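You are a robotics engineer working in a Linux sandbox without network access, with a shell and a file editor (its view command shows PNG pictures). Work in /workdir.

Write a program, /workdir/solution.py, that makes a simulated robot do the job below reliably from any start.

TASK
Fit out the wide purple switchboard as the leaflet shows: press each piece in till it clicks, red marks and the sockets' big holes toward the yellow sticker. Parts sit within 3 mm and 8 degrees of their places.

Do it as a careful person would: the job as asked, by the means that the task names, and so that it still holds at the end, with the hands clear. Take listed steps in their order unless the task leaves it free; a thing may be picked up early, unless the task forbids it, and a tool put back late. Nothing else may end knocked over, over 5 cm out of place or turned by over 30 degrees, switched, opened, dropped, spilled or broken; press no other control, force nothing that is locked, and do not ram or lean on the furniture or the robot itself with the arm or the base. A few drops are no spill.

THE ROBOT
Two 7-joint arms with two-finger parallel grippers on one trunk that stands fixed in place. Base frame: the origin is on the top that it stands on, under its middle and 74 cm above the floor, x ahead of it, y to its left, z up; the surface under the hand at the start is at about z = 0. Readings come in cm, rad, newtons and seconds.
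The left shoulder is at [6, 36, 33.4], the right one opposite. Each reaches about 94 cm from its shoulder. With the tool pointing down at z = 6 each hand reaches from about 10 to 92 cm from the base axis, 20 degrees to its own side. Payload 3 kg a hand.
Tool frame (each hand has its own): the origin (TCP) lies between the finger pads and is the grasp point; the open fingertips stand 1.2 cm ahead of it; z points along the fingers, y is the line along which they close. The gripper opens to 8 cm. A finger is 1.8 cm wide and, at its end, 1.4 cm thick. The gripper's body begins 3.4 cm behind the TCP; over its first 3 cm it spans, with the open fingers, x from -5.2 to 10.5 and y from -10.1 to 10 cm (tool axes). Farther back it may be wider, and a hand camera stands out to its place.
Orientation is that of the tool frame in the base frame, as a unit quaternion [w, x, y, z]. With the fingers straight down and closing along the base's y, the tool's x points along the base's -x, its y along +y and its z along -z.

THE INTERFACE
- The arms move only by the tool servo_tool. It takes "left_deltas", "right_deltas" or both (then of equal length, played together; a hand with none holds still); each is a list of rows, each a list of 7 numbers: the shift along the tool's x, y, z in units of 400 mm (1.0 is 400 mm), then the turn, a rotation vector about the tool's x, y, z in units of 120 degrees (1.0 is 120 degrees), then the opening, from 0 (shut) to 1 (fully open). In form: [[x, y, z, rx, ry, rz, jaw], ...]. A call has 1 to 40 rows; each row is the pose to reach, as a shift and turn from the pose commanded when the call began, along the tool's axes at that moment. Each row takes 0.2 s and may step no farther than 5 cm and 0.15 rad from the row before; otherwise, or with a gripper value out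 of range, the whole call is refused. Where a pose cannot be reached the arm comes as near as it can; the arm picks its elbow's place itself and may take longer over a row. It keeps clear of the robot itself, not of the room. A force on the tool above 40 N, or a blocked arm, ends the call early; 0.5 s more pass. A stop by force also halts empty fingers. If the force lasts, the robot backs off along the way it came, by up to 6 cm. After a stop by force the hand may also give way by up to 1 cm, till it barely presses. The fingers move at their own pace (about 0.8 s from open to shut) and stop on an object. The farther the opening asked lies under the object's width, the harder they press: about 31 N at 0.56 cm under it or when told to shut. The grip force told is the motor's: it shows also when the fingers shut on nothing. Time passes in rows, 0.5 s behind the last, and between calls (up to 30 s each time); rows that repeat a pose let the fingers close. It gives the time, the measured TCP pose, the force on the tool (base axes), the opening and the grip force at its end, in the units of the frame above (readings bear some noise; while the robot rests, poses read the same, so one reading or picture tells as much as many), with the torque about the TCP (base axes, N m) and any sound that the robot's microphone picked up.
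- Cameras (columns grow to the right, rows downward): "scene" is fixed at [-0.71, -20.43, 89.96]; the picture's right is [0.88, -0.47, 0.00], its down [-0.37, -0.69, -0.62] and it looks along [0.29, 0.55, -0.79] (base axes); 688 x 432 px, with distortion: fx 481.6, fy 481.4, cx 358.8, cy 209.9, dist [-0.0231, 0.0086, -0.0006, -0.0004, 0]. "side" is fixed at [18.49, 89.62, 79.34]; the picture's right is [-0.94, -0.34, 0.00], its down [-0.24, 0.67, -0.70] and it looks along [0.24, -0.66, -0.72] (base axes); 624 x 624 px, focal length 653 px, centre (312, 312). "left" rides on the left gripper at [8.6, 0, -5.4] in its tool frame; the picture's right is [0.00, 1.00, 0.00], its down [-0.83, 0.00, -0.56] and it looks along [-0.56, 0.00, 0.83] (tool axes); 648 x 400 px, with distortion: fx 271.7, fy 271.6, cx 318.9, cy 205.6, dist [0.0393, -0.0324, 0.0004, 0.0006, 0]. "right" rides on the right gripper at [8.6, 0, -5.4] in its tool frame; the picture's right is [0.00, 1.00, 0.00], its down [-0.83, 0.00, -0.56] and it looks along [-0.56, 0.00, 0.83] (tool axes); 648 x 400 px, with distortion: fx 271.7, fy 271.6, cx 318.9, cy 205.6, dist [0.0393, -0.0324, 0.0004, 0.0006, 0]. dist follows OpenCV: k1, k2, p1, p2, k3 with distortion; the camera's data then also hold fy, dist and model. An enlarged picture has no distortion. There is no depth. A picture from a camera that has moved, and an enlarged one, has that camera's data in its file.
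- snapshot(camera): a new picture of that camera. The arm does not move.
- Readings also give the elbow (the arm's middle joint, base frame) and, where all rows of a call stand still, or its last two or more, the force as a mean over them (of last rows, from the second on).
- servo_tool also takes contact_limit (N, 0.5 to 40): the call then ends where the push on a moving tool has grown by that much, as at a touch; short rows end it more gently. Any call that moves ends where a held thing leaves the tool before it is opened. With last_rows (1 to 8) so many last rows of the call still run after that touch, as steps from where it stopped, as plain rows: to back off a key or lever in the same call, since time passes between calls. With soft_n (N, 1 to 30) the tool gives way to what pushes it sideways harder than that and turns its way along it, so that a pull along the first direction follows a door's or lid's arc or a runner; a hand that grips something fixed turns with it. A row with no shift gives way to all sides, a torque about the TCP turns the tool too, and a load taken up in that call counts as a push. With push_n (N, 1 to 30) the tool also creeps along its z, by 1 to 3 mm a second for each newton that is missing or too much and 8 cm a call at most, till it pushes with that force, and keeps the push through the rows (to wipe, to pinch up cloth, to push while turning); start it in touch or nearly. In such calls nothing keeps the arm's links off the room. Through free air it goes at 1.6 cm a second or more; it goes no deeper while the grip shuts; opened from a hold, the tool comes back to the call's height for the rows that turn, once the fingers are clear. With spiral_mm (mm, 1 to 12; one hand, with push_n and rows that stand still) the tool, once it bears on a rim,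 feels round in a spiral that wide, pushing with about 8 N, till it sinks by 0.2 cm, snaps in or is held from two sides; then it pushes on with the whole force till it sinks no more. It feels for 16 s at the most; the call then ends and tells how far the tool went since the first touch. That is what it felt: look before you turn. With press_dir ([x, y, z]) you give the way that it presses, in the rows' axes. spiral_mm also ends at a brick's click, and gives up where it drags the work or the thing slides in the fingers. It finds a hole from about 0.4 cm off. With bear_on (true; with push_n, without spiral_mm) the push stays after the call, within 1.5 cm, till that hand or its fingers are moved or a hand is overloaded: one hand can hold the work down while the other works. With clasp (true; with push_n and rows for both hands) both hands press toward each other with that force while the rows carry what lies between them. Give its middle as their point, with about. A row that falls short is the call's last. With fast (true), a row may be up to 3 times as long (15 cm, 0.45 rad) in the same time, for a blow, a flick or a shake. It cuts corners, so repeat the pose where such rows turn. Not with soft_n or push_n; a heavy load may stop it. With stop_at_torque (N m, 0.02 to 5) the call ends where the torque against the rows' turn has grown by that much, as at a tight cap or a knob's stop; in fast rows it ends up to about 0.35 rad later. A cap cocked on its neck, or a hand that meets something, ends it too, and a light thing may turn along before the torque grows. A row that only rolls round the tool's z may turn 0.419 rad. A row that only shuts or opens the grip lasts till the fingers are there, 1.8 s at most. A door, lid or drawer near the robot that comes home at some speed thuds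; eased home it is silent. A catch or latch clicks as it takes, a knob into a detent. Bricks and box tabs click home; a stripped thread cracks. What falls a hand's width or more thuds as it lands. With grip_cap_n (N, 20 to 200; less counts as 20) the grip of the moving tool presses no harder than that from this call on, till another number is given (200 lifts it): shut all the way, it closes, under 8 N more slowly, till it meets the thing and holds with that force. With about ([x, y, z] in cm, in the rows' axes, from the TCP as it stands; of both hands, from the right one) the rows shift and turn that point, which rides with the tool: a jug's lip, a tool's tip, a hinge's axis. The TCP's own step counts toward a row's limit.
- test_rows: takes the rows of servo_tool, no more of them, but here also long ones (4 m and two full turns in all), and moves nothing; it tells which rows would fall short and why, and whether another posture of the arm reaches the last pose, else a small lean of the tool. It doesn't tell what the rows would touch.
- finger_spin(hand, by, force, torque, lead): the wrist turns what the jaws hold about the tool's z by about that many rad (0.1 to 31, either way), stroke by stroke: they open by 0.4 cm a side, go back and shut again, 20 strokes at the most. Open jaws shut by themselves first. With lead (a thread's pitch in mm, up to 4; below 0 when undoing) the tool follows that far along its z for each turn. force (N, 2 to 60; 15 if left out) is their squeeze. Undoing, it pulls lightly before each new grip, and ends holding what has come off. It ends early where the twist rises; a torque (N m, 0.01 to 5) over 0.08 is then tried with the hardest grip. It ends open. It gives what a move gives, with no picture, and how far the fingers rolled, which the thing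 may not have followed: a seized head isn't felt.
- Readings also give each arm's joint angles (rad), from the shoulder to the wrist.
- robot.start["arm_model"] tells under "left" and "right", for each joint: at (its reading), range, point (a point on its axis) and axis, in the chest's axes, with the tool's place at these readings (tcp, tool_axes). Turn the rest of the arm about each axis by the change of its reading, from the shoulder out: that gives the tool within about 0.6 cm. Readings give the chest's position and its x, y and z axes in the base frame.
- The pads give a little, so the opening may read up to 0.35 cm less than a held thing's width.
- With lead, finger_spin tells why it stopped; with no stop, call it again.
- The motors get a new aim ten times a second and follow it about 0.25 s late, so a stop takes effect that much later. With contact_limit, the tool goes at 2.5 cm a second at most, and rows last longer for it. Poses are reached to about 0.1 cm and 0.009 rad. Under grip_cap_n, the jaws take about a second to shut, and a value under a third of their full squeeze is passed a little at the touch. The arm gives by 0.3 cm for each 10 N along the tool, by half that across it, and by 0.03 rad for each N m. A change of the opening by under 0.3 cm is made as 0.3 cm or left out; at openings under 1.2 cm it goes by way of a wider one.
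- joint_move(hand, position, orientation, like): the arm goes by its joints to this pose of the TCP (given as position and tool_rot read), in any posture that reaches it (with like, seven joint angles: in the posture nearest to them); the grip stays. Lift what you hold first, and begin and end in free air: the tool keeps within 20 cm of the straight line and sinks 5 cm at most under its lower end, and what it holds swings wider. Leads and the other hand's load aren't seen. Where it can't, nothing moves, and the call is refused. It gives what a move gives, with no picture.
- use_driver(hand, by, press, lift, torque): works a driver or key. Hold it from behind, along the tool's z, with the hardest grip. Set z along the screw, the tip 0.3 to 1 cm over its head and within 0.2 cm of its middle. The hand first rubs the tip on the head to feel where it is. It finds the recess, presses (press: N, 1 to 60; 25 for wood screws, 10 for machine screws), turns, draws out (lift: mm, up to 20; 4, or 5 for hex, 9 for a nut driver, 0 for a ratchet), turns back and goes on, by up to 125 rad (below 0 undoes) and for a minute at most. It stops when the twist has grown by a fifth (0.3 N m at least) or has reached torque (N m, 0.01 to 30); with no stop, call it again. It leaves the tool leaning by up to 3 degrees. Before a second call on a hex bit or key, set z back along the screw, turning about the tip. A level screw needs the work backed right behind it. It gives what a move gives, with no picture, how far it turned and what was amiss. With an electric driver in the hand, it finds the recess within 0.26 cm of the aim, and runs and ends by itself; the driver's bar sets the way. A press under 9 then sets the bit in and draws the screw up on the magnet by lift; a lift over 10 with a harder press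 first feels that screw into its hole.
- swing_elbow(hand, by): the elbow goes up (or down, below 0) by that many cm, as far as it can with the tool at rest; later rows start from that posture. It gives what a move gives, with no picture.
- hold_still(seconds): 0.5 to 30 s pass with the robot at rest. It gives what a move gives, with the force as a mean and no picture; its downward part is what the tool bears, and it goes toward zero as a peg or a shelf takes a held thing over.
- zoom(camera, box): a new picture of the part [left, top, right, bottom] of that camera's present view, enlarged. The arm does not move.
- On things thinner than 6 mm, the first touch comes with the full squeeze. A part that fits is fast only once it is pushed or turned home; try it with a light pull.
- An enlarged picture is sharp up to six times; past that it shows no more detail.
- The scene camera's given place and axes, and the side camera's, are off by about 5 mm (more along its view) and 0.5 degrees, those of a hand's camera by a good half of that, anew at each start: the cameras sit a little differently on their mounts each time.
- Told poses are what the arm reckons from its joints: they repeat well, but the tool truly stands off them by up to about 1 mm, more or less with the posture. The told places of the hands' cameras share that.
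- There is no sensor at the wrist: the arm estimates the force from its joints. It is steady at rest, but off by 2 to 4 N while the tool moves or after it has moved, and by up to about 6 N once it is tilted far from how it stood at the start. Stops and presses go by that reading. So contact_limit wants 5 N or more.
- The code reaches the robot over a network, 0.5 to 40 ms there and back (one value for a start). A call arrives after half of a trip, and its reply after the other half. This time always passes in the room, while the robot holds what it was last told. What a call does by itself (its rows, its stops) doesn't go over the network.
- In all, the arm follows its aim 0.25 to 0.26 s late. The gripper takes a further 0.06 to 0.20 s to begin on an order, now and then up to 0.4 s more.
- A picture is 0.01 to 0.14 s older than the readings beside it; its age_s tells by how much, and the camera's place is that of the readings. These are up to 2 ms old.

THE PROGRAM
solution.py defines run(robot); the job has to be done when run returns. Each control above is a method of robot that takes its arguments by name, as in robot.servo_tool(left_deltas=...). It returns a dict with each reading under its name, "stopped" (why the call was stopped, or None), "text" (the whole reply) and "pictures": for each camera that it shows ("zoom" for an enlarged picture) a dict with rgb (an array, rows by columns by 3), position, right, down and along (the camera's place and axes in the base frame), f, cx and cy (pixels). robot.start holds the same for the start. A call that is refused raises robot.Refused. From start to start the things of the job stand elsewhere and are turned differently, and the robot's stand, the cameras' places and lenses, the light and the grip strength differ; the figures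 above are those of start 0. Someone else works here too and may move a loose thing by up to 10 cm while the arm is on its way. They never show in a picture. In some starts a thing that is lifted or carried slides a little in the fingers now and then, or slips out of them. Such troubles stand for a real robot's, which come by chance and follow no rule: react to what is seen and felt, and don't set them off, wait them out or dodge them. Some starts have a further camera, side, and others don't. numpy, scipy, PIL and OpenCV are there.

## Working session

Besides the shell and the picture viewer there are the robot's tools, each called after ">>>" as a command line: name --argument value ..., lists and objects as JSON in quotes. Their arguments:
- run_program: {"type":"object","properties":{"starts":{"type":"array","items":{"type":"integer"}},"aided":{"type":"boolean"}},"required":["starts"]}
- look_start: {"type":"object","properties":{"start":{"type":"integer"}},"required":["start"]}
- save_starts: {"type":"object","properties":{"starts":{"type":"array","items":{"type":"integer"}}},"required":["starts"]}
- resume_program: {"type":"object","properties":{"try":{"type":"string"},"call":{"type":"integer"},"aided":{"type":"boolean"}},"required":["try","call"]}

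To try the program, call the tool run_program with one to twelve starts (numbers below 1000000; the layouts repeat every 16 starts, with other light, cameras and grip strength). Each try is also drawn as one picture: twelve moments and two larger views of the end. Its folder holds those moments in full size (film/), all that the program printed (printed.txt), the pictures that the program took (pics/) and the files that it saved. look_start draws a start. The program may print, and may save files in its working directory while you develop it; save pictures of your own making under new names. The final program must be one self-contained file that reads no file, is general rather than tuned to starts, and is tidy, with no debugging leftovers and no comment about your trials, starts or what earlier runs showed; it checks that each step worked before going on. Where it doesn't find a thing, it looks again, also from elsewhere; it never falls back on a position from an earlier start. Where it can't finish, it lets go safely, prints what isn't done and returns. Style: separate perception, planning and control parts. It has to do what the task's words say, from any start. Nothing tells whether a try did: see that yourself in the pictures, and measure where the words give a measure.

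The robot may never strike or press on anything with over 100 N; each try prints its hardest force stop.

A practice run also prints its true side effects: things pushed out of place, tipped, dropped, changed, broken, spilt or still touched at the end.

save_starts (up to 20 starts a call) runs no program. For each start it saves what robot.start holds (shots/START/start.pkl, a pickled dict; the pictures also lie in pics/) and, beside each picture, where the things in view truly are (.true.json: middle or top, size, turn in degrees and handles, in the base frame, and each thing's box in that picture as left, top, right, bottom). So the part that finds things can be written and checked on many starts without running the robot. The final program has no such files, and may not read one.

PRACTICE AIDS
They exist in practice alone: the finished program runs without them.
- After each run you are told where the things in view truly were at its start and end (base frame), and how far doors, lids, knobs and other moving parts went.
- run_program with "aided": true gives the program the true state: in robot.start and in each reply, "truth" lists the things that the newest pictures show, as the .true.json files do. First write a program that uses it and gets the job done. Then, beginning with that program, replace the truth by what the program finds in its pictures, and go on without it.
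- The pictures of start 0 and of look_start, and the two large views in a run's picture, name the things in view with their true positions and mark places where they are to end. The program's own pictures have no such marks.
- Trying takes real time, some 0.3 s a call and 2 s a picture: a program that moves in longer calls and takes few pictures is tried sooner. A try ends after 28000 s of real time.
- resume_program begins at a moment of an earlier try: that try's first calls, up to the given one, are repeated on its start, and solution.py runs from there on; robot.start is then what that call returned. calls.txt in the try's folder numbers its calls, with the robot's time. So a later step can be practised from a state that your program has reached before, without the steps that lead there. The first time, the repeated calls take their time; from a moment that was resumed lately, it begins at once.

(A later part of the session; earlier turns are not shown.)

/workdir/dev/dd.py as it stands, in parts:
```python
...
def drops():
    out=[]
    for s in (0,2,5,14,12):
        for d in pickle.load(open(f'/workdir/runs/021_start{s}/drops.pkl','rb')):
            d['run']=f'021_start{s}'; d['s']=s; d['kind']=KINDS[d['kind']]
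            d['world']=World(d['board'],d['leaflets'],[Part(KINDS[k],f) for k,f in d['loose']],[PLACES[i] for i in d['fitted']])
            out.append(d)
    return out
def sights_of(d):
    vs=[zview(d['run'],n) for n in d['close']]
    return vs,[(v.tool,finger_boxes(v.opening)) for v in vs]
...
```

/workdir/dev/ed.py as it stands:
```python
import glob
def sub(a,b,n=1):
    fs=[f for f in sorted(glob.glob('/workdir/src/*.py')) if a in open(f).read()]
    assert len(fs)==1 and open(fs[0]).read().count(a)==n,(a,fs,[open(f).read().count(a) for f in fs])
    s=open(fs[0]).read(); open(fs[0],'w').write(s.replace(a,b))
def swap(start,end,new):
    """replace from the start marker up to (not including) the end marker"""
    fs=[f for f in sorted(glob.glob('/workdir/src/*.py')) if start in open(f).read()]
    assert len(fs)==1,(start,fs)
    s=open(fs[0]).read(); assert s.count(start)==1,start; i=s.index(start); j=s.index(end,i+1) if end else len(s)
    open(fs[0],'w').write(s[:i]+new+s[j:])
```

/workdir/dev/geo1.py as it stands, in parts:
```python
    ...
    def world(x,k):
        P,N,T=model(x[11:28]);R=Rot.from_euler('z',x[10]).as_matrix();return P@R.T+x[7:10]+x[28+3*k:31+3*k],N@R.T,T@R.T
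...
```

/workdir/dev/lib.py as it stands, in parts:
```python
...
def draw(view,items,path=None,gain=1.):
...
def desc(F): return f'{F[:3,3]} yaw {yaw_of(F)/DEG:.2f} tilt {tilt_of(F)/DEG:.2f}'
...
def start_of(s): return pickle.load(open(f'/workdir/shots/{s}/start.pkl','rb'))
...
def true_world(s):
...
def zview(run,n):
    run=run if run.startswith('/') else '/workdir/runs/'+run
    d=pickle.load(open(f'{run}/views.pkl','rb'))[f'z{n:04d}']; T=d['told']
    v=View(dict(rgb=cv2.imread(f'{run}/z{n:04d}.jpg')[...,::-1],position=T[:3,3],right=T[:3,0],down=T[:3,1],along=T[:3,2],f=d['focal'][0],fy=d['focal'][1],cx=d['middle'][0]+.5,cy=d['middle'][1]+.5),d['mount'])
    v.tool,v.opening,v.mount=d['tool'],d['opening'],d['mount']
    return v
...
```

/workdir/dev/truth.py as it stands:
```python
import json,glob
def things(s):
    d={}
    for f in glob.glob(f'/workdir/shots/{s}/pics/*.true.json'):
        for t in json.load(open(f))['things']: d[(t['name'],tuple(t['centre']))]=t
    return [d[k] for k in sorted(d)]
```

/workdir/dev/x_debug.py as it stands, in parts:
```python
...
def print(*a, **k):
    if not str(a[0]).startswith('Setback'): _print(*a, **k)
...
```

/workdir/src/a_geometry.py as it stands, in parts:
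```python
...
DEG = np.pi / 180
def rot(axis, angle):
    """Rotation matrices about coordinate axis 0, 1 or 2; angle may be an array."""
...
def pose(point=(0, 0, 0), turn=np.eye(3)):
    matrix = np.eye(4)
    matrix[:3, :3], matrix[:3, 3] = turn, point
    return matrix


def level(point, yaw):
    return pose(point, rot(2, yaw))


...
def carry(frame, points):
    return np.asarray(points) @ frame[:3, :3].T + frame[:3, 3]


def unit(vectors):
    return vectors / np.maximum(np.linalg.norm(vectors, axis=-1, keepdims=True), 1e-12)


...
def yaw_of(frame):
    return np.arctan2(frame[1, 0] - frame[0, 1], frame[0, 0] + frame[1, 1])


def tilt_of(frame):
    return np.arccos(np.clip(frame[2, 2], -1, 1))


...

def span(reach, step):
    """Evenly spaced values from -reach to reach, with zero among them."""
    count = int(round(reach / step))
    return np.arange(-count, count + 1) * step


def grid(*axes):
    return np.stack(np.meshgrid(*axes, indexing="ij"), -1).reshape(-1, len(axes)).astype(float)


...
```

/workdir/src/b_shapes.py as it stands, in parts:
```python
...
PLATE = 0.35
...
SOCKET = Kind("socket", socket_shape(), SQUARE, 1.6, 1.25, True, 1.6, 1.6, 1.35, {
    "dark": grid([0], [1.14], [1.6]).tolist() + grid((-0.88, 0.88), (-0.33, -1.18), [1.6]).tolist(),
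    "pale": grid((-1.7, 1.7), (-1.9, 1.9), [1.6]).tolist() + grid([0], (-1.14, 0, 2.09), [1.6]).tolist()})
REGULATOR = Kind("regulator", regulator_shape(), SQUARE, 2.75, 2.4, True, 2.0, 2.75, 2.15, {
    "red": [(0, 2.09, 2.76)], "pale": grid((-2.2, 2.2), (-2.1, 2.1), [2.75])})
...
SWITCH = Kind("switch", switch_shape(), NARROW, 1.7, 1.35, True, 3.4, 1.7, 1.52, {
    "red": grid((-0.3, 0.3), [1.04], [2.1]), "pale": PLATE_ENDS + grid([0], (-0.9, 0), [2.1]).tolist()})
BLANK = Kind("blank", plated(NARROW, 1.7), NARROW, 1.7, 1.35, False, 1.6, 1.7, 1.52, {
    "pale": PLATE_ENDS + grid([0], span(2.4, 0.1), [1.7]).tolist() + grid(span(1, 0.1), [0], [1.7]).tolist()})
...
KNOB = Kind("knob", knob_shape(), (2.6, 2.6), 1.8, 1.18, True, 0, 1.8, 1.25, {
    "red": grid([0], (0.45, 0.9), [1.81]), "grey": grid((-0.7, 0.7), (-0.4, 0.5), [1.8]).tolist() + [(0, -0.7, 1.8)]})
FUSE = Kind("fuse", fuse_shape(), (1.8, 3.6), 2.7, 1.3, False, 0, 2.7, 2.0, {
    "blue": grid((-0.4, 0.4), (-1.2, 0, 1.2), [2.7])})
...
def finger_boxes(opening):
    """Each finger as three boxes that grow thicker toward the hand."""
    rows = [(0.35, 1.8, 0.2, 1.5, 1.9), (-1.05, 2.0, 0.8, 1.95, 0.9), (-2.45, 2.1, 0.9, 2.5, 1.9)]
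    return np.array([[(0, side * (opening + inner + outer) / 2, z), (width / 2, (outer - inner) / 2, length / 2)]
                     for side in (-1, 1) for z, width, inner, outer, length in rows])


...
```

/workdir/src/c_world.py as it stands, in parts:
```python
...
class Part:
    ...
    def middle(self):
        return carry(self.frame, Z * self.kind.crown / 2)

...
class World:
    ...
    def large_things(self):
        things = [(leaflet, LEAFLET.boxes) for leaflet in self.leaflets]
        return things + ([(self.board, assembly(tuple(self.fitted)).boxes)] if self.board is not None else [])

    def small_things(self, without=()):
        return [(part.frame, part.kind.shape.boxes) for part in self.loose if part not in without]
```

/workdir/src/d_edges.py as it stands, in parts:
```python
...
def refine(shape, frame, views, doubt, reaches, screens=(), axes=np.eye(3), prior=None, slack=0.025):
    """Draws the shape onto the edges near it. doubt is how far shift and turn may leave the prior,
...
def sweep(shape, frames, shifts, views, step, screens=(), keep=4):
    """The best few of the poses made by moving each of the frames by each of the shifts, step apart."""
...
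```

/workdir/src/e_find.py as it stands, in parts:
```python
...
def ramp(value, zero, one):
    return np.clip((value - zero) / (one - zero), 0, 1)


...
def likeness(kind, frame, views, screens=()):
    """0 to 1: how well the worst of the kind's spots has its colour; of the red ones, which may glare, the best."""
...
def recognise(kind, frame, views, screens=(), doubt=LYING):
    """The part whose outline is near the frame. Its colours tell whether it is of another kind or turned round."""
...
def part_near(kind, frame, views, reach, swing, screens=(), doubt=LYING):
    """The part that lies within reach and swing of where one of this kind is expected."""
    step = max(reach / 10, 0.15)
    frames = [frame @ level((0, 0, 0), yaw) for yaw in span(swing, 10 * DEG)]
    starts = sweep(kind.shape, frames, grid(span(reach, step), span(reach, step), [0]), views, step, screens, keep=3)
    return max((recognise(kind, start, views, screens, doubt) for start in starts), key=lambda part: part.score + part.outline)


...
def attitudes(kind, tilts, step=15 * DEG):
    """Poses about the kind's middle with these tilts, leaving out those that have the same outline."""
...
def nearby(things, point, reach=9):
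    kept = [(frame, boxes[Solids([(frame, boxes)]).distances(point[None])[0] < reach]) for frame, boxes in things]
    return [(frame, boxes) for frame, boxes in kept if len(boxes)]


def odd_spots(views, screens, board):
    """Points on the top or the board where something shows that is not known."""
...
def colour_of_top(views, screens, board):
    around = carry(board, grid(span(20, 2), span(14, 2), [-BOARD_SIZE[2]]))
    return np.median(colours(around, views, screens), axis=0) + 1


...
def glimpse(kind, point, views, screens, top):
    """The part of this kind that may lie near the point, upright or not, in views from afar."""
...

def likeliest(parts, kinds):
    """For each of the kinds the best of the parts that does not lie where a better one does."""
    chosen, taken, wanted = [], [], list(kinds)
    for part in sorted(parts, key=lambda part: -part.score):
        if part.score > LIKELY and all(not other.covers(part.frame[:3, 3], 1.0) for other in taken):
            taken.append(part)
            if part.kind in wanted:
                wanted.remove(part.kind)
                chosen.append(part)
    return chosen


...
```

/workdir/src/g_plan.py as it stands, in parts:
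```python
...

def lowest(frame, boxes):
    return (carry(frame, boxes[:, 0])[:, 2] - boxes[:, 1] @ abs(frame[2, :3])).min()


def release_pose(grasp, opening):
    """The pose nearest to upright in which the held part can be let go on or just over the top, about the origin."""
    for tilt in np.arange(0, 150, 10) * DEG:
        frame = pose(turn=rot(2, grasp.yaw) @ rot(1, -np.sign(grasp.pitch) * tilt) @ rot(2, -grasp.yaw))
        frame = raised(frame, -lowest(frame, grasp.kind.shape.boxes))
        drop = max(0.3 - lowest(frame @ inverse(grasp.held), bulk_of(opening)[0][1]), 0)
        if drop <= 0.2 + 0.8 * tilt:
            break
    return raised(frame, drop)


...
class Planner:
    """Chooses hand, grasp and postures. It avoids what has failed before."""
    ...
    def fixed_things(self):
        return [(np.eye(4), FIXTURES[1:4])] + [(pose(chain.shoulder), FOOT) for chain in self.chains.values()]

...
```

```bash
cd /workdir/dev; python3 - <<'E'
from ed import *
sub('def likeliest(','''def is_known(part, world):
    """Whether the part is just a second sighting of a loose or fitted one."""
    others = world.loose + [Part(place.kind, world.board @ pose(place.point)) for place in world.fitted]
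    return any(np.linalg.norm((other.middle - part.middle)[:2]) < 1.2 for other in others
               if (other.kind in (KNOB, FUSE)) == (part.kind in (KNOB, FUSE)))


def find_leads(kinds, views, screens, world, last_seen):
    """Glimpses of what may be missing parts of these kinds. Those far from the points last_seen count for less."""
    def remoteness(points):
        return cdist(np.reshape(points, (-1, 3))[:, :2], np.reshape(last_seen, (-1, 3))[:, :2]).min(1, initial=40)

    spots, top = odd_spots(views, screens, world.board), colour_of_top(views, screens, world.board)
    kinds = {(kind.size, kind.top): kind for kind in kinds}.values()
    leads = [glimpse(kind, spot, views, screens, top) for spot in spots[np.argsort(remoteness(spots))[:70]] for kind in kinds]
    return [replace(lead, score=lead.score - remoteness(lead.middle)[0] / 80) for lead in leads if not is_known(lead, world)]


def part_astray(kind, point, views, screens):
    """The part of this kind that lies near the point in any attitude, from close views from several sides."""
    shape, screens = kind.contour, nearby(screens, point)
    frames = [pose(point) @ attitude for attitude in attitudes(kind, tuple(range(0, 181, 15)))]
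    starts = sweep(shape, frames, grid(span(2.4, 0.4), span(2.4, 0.4), [0]), views[:1], 0.5, keep=40)
    starts = sweep(shape, starts, span(2.4, 0.3)[:, None] * unit(point - views[0].eye), views, 0.4, screens, keep=24)

    def fitted(start):
        return refine(shape, start, views, (2, 2, 2, 0.3, 0.3, 0.3), (0.5, 0.4, 0.25, 0.15, 0.1), screens, slack=0.08)

    fits = sorted(map(fitted, starts), key=lambda fit: -fit.seen * fit.support)[:8]
    flip = pose(Z * (kind.top if kind is KNOB else 2 * kind.top - PLATE), rot(1, np.pi))
    rated = []
    for fit in fits + [fitted(fit.frame @ flip) for fit in fits[:4]]:
        frame, looks = fit.frame, 0.7
        facing = [view for view in views if unit(view.eye - carry(frame, Z * kind.top)) @ frame[:3, 2] > 0.17]
        if facing:
            turns = [frame @ turn for turn in kind.turns()]
            scores = [likeness(kind, turn, facing, screens) for turn in turns]
            frame, looks = turns[np.argmax(scores)], max(scores)
        sunk = ramp(lowest(frame, kind.shape.boxes), -1, -0.5)
        part = Part(kind, frame, fit.support * ramp(fit.seen, 25, 60) * sunk * (0.3 + 0.7 * looks), fit.support)
        rated.append((part.score * fit.seen, part))
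    return max(rated, key=lambda entry: entry[0])[1]


def likeliest(''')
swap('def lowest(frame, boxes):','def release_pose','')
sub('''def span(reach, step):''','''def lowest(frame, boxes):
    """The least height of the boxes, given as centres and half sizes, that ride on the frame."""
    return (carry(frame, boxes[:, 0])[:, 2] - boxes[:, 1] @ abs(frame[2, :3])).min()


def span(reach, step):''')
E
cat > sg.py <<'E'
from dd import *
D=drops(); rng=np.random.default_rng(0)
for i in map(int,sys.argv[1:]):
    d=D[i]; vs=[zview(d['run'],n) for n in d['survey']]; t=d['truth']; c=np.array(t['centre']); w=d['world']; kind=d['kind']
    P=Planner(start_of(d['s']),w)
    known=[(vs[0].tool,finger_boxes(vs[0].opening)),*P.fixed_things(),*w.large_things(),*w.small_things()]
    t0=time.time(); L=sorted(find_leads([kind],vs,known,w,[d['at']]),key=lambda p:-p.score); out=[]
    for l in L:
        if all(np.linalg.norm((l.middle-o.middle)[:2])>2.5 for o in out) and (all(np.linalg.norm((l.middle-s)[:2])>3.5 for s in d['strays']) or np.linalg.norm((l.middle-c)[:2])<2): out.append(l)
    k=[j for j,l in enumerate(out) if np.linalg.norm((l.middle-c)[:2])<2.2]
    p=out[k[0]].middle if k else c; t1=time.time()
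    cv,fs=sights_of(d); b=part_astray(kind,p,cv,w.large_things()+w.small_things())
    print(i,kind.name[:6],'rank',k[:1],[f'{out[j].score:.2f}' for j in k[:1]],[f'{o.score:.2f}{o.middle.round(0)}' for j,o in enumerate(out[:3]) if j not in k][:2],f"| tilt {t.get('tilt',0)} -> {tilt_of(b.frame)/DEG:.0f} yaw {t['yaw']:.0f} {yaw_of(b.frame)/DEG:.0f} err",(b.middle-c).round(1),f'score {b.score:.2f} sup {b.outline:.2f} {t1-t0:.0f}+{time.time()-t1:.0f}s',flush=True)
    pickle.dump(b.frame,open(f'/tmp/fit{i}.pkl','wb'))
E
export OMP_NUM_THREADS=1 OPENBLAS_NUM_THREADS=1; python3 sg.py $(seq 0 13) > /tmp/a & python3 sg.py $(seq 14 27) > /tmp/b; wait; cat /tmp/a /tmp/b
```

```text
0 socket rank [0] ['0.94'] ['0.35[54. 43.  1.]', '0.12[42. 26.  6.]'] | tilt 0 -> 1 yaw -113 -113 err [-0.1  0.   0. ] score 0.73 sup 1.00 13+4s
1 socket rank [0] ['0.79'] ['0.38[ 24. -31.   1.]', '0.11[54. 23.  1.]'] | tilt 180 -> 180 yaw 144 -150 err [-0.1  0.1 -0.1] score 0.71 sup 0.90 10+3s
2 regula rank [0] ['0.80'] ['0.36[ 24. -30.   1.]', '0.31[ 55. -20.   1.]'] | tilt 67 -> 67 yaw 160 160 err [ 0.4 -0.1 -0.2] score 0.76 sup 0.96 12+5s
3 fuse h rank [0] ['0.99'] ['0.83[44. 39.  1.]', '0.61[53. 43.  1.]'] | tilt 0 -> 1 yaw 117 -63 err [-0.1  0.1 -0.1] score 0.83 sup 0.95 20+6s
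4 switch rank [0] ['0.93'] ['0.21[ 24. -30.   1.]', '0.05[53.  6.  1.]'] | tilt 180 -> 179 yaw 79 140 err [-0.1  0.1  0.1] score 0.68 sup 0.86 15+6s
5 switch rank [0] ['0.90'] ['0.28[ 58. -17.   1.]', '0.26[ 61. -17.   1.]'] | tilt 0 -> 7 yaw -103 -102 err [-0.1  0.2 -0.2] score 0.69 sup 0.99 14+5s
6 switch rank [0] ['0.75'] ['0.26[ 26. -30.   1.]', '0.08[ 27. -14.   1.]'] | tilt 0 -> 172 yaw 101 -72 err [-0.1  0.2  1.1] score 0.55 sup 0.69 14+5s
7 switch rank [0] ['0.38'] ['0.13[ 24. -30.   1.]', '-0.00[  5. -28.   1.]'] | tilt 77 -> 78 yaw 14 14 err [-0.2 -0.  -0.1] score 0.57 sup 0.78 14+7s
8 switch rank [0] ['0.94'] ['0.25[ 24. -30.   1.]', '0.15[  4. -28.   1.]'] | tilt 180 -> 179 yaw 34 8 err [-0.1  0.1  0.2] score 0.70 sup 0.88 16+5s
9 blank rank [0] ['0.97'] ['0.44[48. 20.  6.]', '0.40[49.  7.  1.]'] | tilt 0 -> 1 yaw -95 85 err [-0.1 -0.  -0.1] score 0.80 sup 0.98 15+5s
10 knob rank [0] ['0.84'] ['0.82[53. -8.  1.]', '0.70[53. -5.  1.]'] | tilt 0 -> 13 yaw -163 -178 err [-0.2  0.1  0. ] score 0.98 sup 0.98 8+1s
11 regula rank [1] ['0.57'] ['0.59[43. 26.  6.]', '0.50[40. 31.  6.]'] | tilt 32 -> 32 yaw -87 -92 err [-0.2 -0.2 -0.5] score 0.96 sup 0.96 12+5s
12 fuse h rank [0] ['0.74'] ['0.28[41. 32.  6.]', '0.23[ 55. -11.   1.]'] | tilt 180 -> 179 yaw 39 -25 err [-0.  0. -0.] score 0.72 sup 0.91 16+6s
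13 switch rank [0] ['0.93'] ['0.72[47. 51.  1.]', '0.58[54. 41.  1.]'] | tilt 180 -> 180 yaw 90 -71 err [0.  0.  0.2] score 0.66 sup 0.84 14+5s
14 switch rank [0] ['0.83'] ['0.79[33. 44.  1.]', '0.50[40. 18.  6.]'] | tilt 0 -> 1 yaw 159 159 err [-0.1 -0.1 -0.2] score 0.97 sup 0.98 16+6s
15 switch rank [0] ['0.74'] ['0.43[41.  2.  1.]', '0.36[40. 24.  6.]'] | tilt 0 -> 173 yaw -93 72 err [-0.  -0.1  1.1] score 0.53 sup 0.67 12+5s
16 blank rank [0] ['0.98'] ['0.79[34. 25.  6.]', '0.58[41. 17.  6.]'] | tilt 0 -> 0 yaw 125 -55 err [-0.   0.  -0.1] score 0.67 sup 0.95 17+7s
17 neon i rank [0] ['0.79'] ['0.73[33. 44.  1.]', '0.66[34. 25.  6.]'] | tilt 77 -> 78 yaw 19 19 err [-0.1 -0.1 -0. ] score 0.64 sup 0.98 21+7s
18 knob rank [2] ['0.67'] ['0.70[35. 23.  6.]', '0.68[32. 19.  6.]'] | tilt 90 -> 91 yaw -10 52 err [-0.  -0.   0.1] score 0.98 sup 0.98 7+1s
19 switch rank [2] ['0.71'] ['0.73[33.  8.  6.]', '0.71[33. 15.  6.]'] | tilt 172 -> 172 yaw -172 159 err [-0.1 -0.1  0.1] score 0.69 sup 0.88 14+5s
20 switch rank [0] ['0.91'] ['0.64[48. -4.  1.]', '0.37[36.  7.  6.]'] | tilt 0 -> 6 yaw -129 -129 err [ 0.1  0.  -0.1] score 0.73 sup 0.99 14+5s
21 switch rank [0] ['0.89'] ['0.45[42. 25.  6.]', '0.43[36. 15.  6.]'] | tilt 180 -> 179 yaw -31 -8 err [-0.1  0.1  0.2] score 0.70 sup 0.88 16+6s
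22 blank rank [0] ['0.99'] ['0.68[33.  1.  6.]', '0.67[33.  8.  6.]'] | tilt 17 -> 17 yaw 90 90 err [-0.1 -0.1 -0.2] score 0.81 sup 1.00 16+5s
23 neon i rank [0] ['0.89'] ['0.45[35.  2.  6.]', '0.36[48. -4.  1.]'] | tilt 0 -> 1 yaw 99 -81 err [ 0.   0.2 -0. ] score 0.67 sup 0.98 17+5s
24 knob rank [0] ['0.99'] ['0.62[30. -5.  6.]', '0.55[ 22. -38.   1.]'] | tilt 90 -> 88 yaw 5 7 err [-0.   0.1  0.1] score 1.00 sup 1.00 6+1s
25 blank rank [0] ['0.64'] ['0.63[48. -4.  1.]', '0.61[33.  1.  6.]'] | tilt 77 -> 78 yaw -31 149 err [-0.1 -0.  -0. ] score 0.85 sup 0.85 15+5s
26 neon i rank [0] ['0.86'] ['0.69[48. -9.  1.]', '0.44[34.  4.  6.]'] | tilt 180 -> 179 yaw -152 87 err [-0.  -0.1 -0.2] score 0.73 sup 0.92 19+5s
27 knob rank [0] ['0.91'] ['0.75[28.  9.  6.]', '0.74[27. -3.  6.]'] | tilt 180 -> 179 yaw 73 114 err [-0.   0.  -0.1] score 0.64 sup 0.81 6+1s
```

```bash
cd /workdir/dev; cat > t22.py <<'E'
from dd import *
D=drops()
for i in (6,15,5,16,23,0):
    d=D[i]; t=d['truth']; c=np.array(t['centre']); kind=d['kind']; w=d['world']; cv,fs=sights_of(d)
    f=level((*c[:2],t['foot_top_z'][0]),t['yaw']*DEG); sc=nearby(w.large_things()+w.small_things(),c)
    fit=refine(kind.contour,f,cv,(2,2,2,.3,.3,.3),(.5,.4,.25,.15,.1),sc,slack=.08)
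    print(i,desc(fit.frame),round(fit.support,2),fit.seen,likeness(kind,fit.frame,cv,sc),[round(likeness(kind,fit.frame,[v],sc),2) for v in cv],'lowest',lowest(fit.frame,kind.shape.boxes))
    r=recognise(kind,f,cv,sc); print('   ',r.kind.name,r.score,r.outline)
E
python3 t22.py
```

```text
6 [29.531  0.179  0.014] yaw 101.19 tilt 0.68 0.96 125.37103534936905 0.3682071566581726 [0.86, 1.0, 1.0, 1.0] lowest -0.003409887100185083
    switch 0.2818010860899724 0.7661054266231686
15 [18.084  7.682 -0.06 ] yaw -92.83 tilt 0.63 0.94 122.0 0.3666040897369385 [1.0, 1.0, 1.0, 1.0] lowest -0.07505287407065253
    switch 0.2726473846582061 0.744413407821229
5 [37.184 -0.977  0.009] yaw -102.48 tilt 0.81 0.95 122.0 0.5635822415351868 [1.0, 1.0, 1.0, 1.0] lowest -0.01839024601363981
    switch 0.44295527563753356 0.7827458215825384
16 [33.676  8.756  4.931] yaw 125.39 tilt 0.96 0.94 117.66730310916901 0.5819884538650513 [1.0, 1.0, 1.0, 1.0] lowest 4.907506559899985
    blank 0.4673789024353028 0.8
23 [ 37.113 -10.725  -0.032] yaw 99.49 tilt 1.27 0.98 202.882403755188 0.5504200458526611 [0.97, 0.99, 1.0, 1.0] lowest -0.07084105422887477
    neon indicator 0.37149490003733565 0.677245110514045
0 [42.418 31.649  5.042] yaw -112.97 tilt 0.93 1.0 162.0 0.613699197769165 [1.0, 1.0, 1.0, 0.95] lowest 5.0037906152709235
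    socket 0.5290629676797173 0.8647727272727272
```

```bash
cd /workdir/dev; python3 - <<'E'
from ed import *
sub("scores = [likeness(kind, turn, facing, screens) for turn in turns]","scores = [np.median([likeness(kind, turn, [view], screens) for view in facing]) for turn in turns]")
E
cat > sa.py <<'E'
from dd import *
D=drops(); rng=np.random.default_rng(int(sys.argv[1]))
for i,d in enumerate(D):
    t=d['truth']; c=np.array(t['centre']); w=d['world']; kind=d['kind']; cv,fs=sights_of(d); sc=w.large_things()+w.small_things()
    p=np.r_[c[:2]+rng.uniform(-1.5,1.5,2),c[2]+rng.uniform(-.8,.8)]
    b=part_astray(kind,p,cv,sc)
    o=[k for k in (SOCKET,SWITCH,KNOB,FUSE,REGULATOR,BLANK) if k.size!=kind.size]; k2=o[rng.integers(len(o))]; f=part_astray(k2,p,cv,sc)
    print(i,kind.name[:6],f"{t.get('tilt',0)}->{tilt_of(b.frame)/DEG:.0f} err {np.linalg.norm(b.middle-c):.1f} {b.score:.2f} | {k2.name[:6]} {f.score:.2f}",end=';  ',flush=True)
    pickle.dump(b.frame,open(f'/tmp/fit{i}.pkl','wb'))
E
export OMP_NUM_THREADS=1 OPENBLAS_NUM_THREADS=1; python3 sa.py 1 > /tmp/a & python3 sa.py 2 > /tmp/b; wait; cat /tmp/a; echo; echo; cat /tmp/b
```

```text
0 socket 0->1 err 0.1 1.00 | blank 0.33;  1 socket 180->180 err 0.2 0.71 | blank 0.29;  2 regula 67->67 err 0.5 0.94 | blank 0.33;  3 fuse h 0->1 err 0.1 0.95 | regula 0.39;  4 switch 180->179 err 0.2 0.68 | knob 0.16;  5 switch 0->7 err 0.3 0.99 | knob 0.50;  6 switch 0->0 err 0.3 0.97 | fuse 0.09;  7 switch 77->92 err 0.5 0.42 | regula 0.00;  8 switch 180->179 err 0.2 0.70 | knob 0.39;  9 blank 0->1 err 0.2 0.97 | socket 0.27;  10 knob 0->10 err 0.2 0.98 | blank 0.17;  11 regula 32->32 err 0.5 0.96 | knob 0.47;  12 fuse h 180->179 err 0.1 0.72 | fuse 0.15;  13 switch 180->180 err 0.2 0.66 | fuse 0.21;  14 switch 0->1 err 0.2 0.99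 | regula 0.30;  15 switch 0->7 err 0.2 0.99 | socket 0.12;  16 blank 0->1 err 0.1 0.94 | knob 0.41;  17 neon i 77->78 err 0.1 0.87 | knob 0.59;  18 knob 90->91 err 0.1 0.98 | fuse 0.03;  19 switch 172->172 err 0.1 0.69 | socket 0.31;  20 switch 0->6 err 0.2 0.99 | regula 0.32;  21 switch 180->179 err 0.2 0.70 | knob 0.40;  22 blank 17->17 err 0.2 1.00 | socket 0.32;  23 neon i 0->1 err 0.2 0.97 | fuse 0.11;  24 knob 90->90 err 0.1 1.00 | fuse 0.02;  25 blank 77->78 err 0.1 0.85 | socket 0.00;  26 neon i 180->179 err 0.2 0.73 | fuse 0.00;  27 knob 180->174 err 0.1 0.63 | switch 0.34;  

0 socket 0->1 err 0.1 1.00 | knob 0.47;  1 socket 180->180 err 0.2 0.71 | switch 0.44;  2 regula 67->67 err 0.5 0.94 | knob 0.18;  3 fuse h 0->1 err 0.1 0.95 | fuse 0.16;  4 switch 180->179 err 0.2 0.69 | regula 0.26;  5 switch 0->7 err 0.3 0.99 | fuse 0.16;  6 switch 0->0 err 0.3 0.97 | regula 0.32;  7 switch 77->78 err 0.2 0.66 | knob 0.53;  8 switch 180->179 err 0.2 0.70 | knob 0.17;  9 blank 0->1 err 0.2 0.98 | regula 0.27;  10 knob 0->10 err 0.2 0.98 | fuse 0.02;  11 regula 32->32 err 0.5 0.96 | blank 0.34;  12 fuse h 180->179 err 0.1 0.72 | fuse 0.15;  13 switch 180->180 err 0.2 0.66 | knob 0.30;  14 switch 0->1 err 0.2 1.00 | knob 0.18;  15 switch 0->1 err 0.3 0.95 | regula 0.24;  16 blank 0->1 err 0.1 0.94 | knob 0.47;  17 neon i 77->78 err 0.1 0.87 | socket 0.00;  18 knob 90->91 err 0.1 0.97 | switch 0.00;  19 switch 172->172 err 0.1 0.69 | socket 0.30;  20 switch 0->6 err 0.2 0.99 | socket 0.34;  21 switch 180->179 err 0.2 0.70 | fuse 0.02;  22 blank 17->17 err 0.2 1.00 | socket 0.32;  23 neon i 0->1 err 0.2 0.97 | socket 0.32;  24 knob 90->88 err 0.1 1.00 | regula 0.00;  25 blank 77->78 err 0.1 0.85 | regula 0.00;  26 neon i 180->179 err 0.2 0.73 | fuse 0.07;  27 knob 180->115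 err 0.1 0.59 | switch 0.11;  
```

```bash
cd /workdir/dev; cat > t23.py <<'E'
from lib import *
v=zview('026_start2',48); w=true_world(2); p=[p for p in w.loose if p.kind is SOCKET and abs(p.frame[0,3]-22)<1][0]
sc=[(v.tool,finger_boxes(v.opening)),*w.large_things()]
s=part_near(SOCKET,p.frame,[v],2,20*DEG,sc); print(desc(s.frame),s.score,s.outline,s.kind.name)
draw(v,[(s.kind.shape,s.frame,sc)],'/tmp/m.png')
E
python3 t23.py
```

```text
[22.234 35.409 -0.   ] yaw -174.20 tilt 0.01 0.5778990678353744 0.5778990678353744 socket
```

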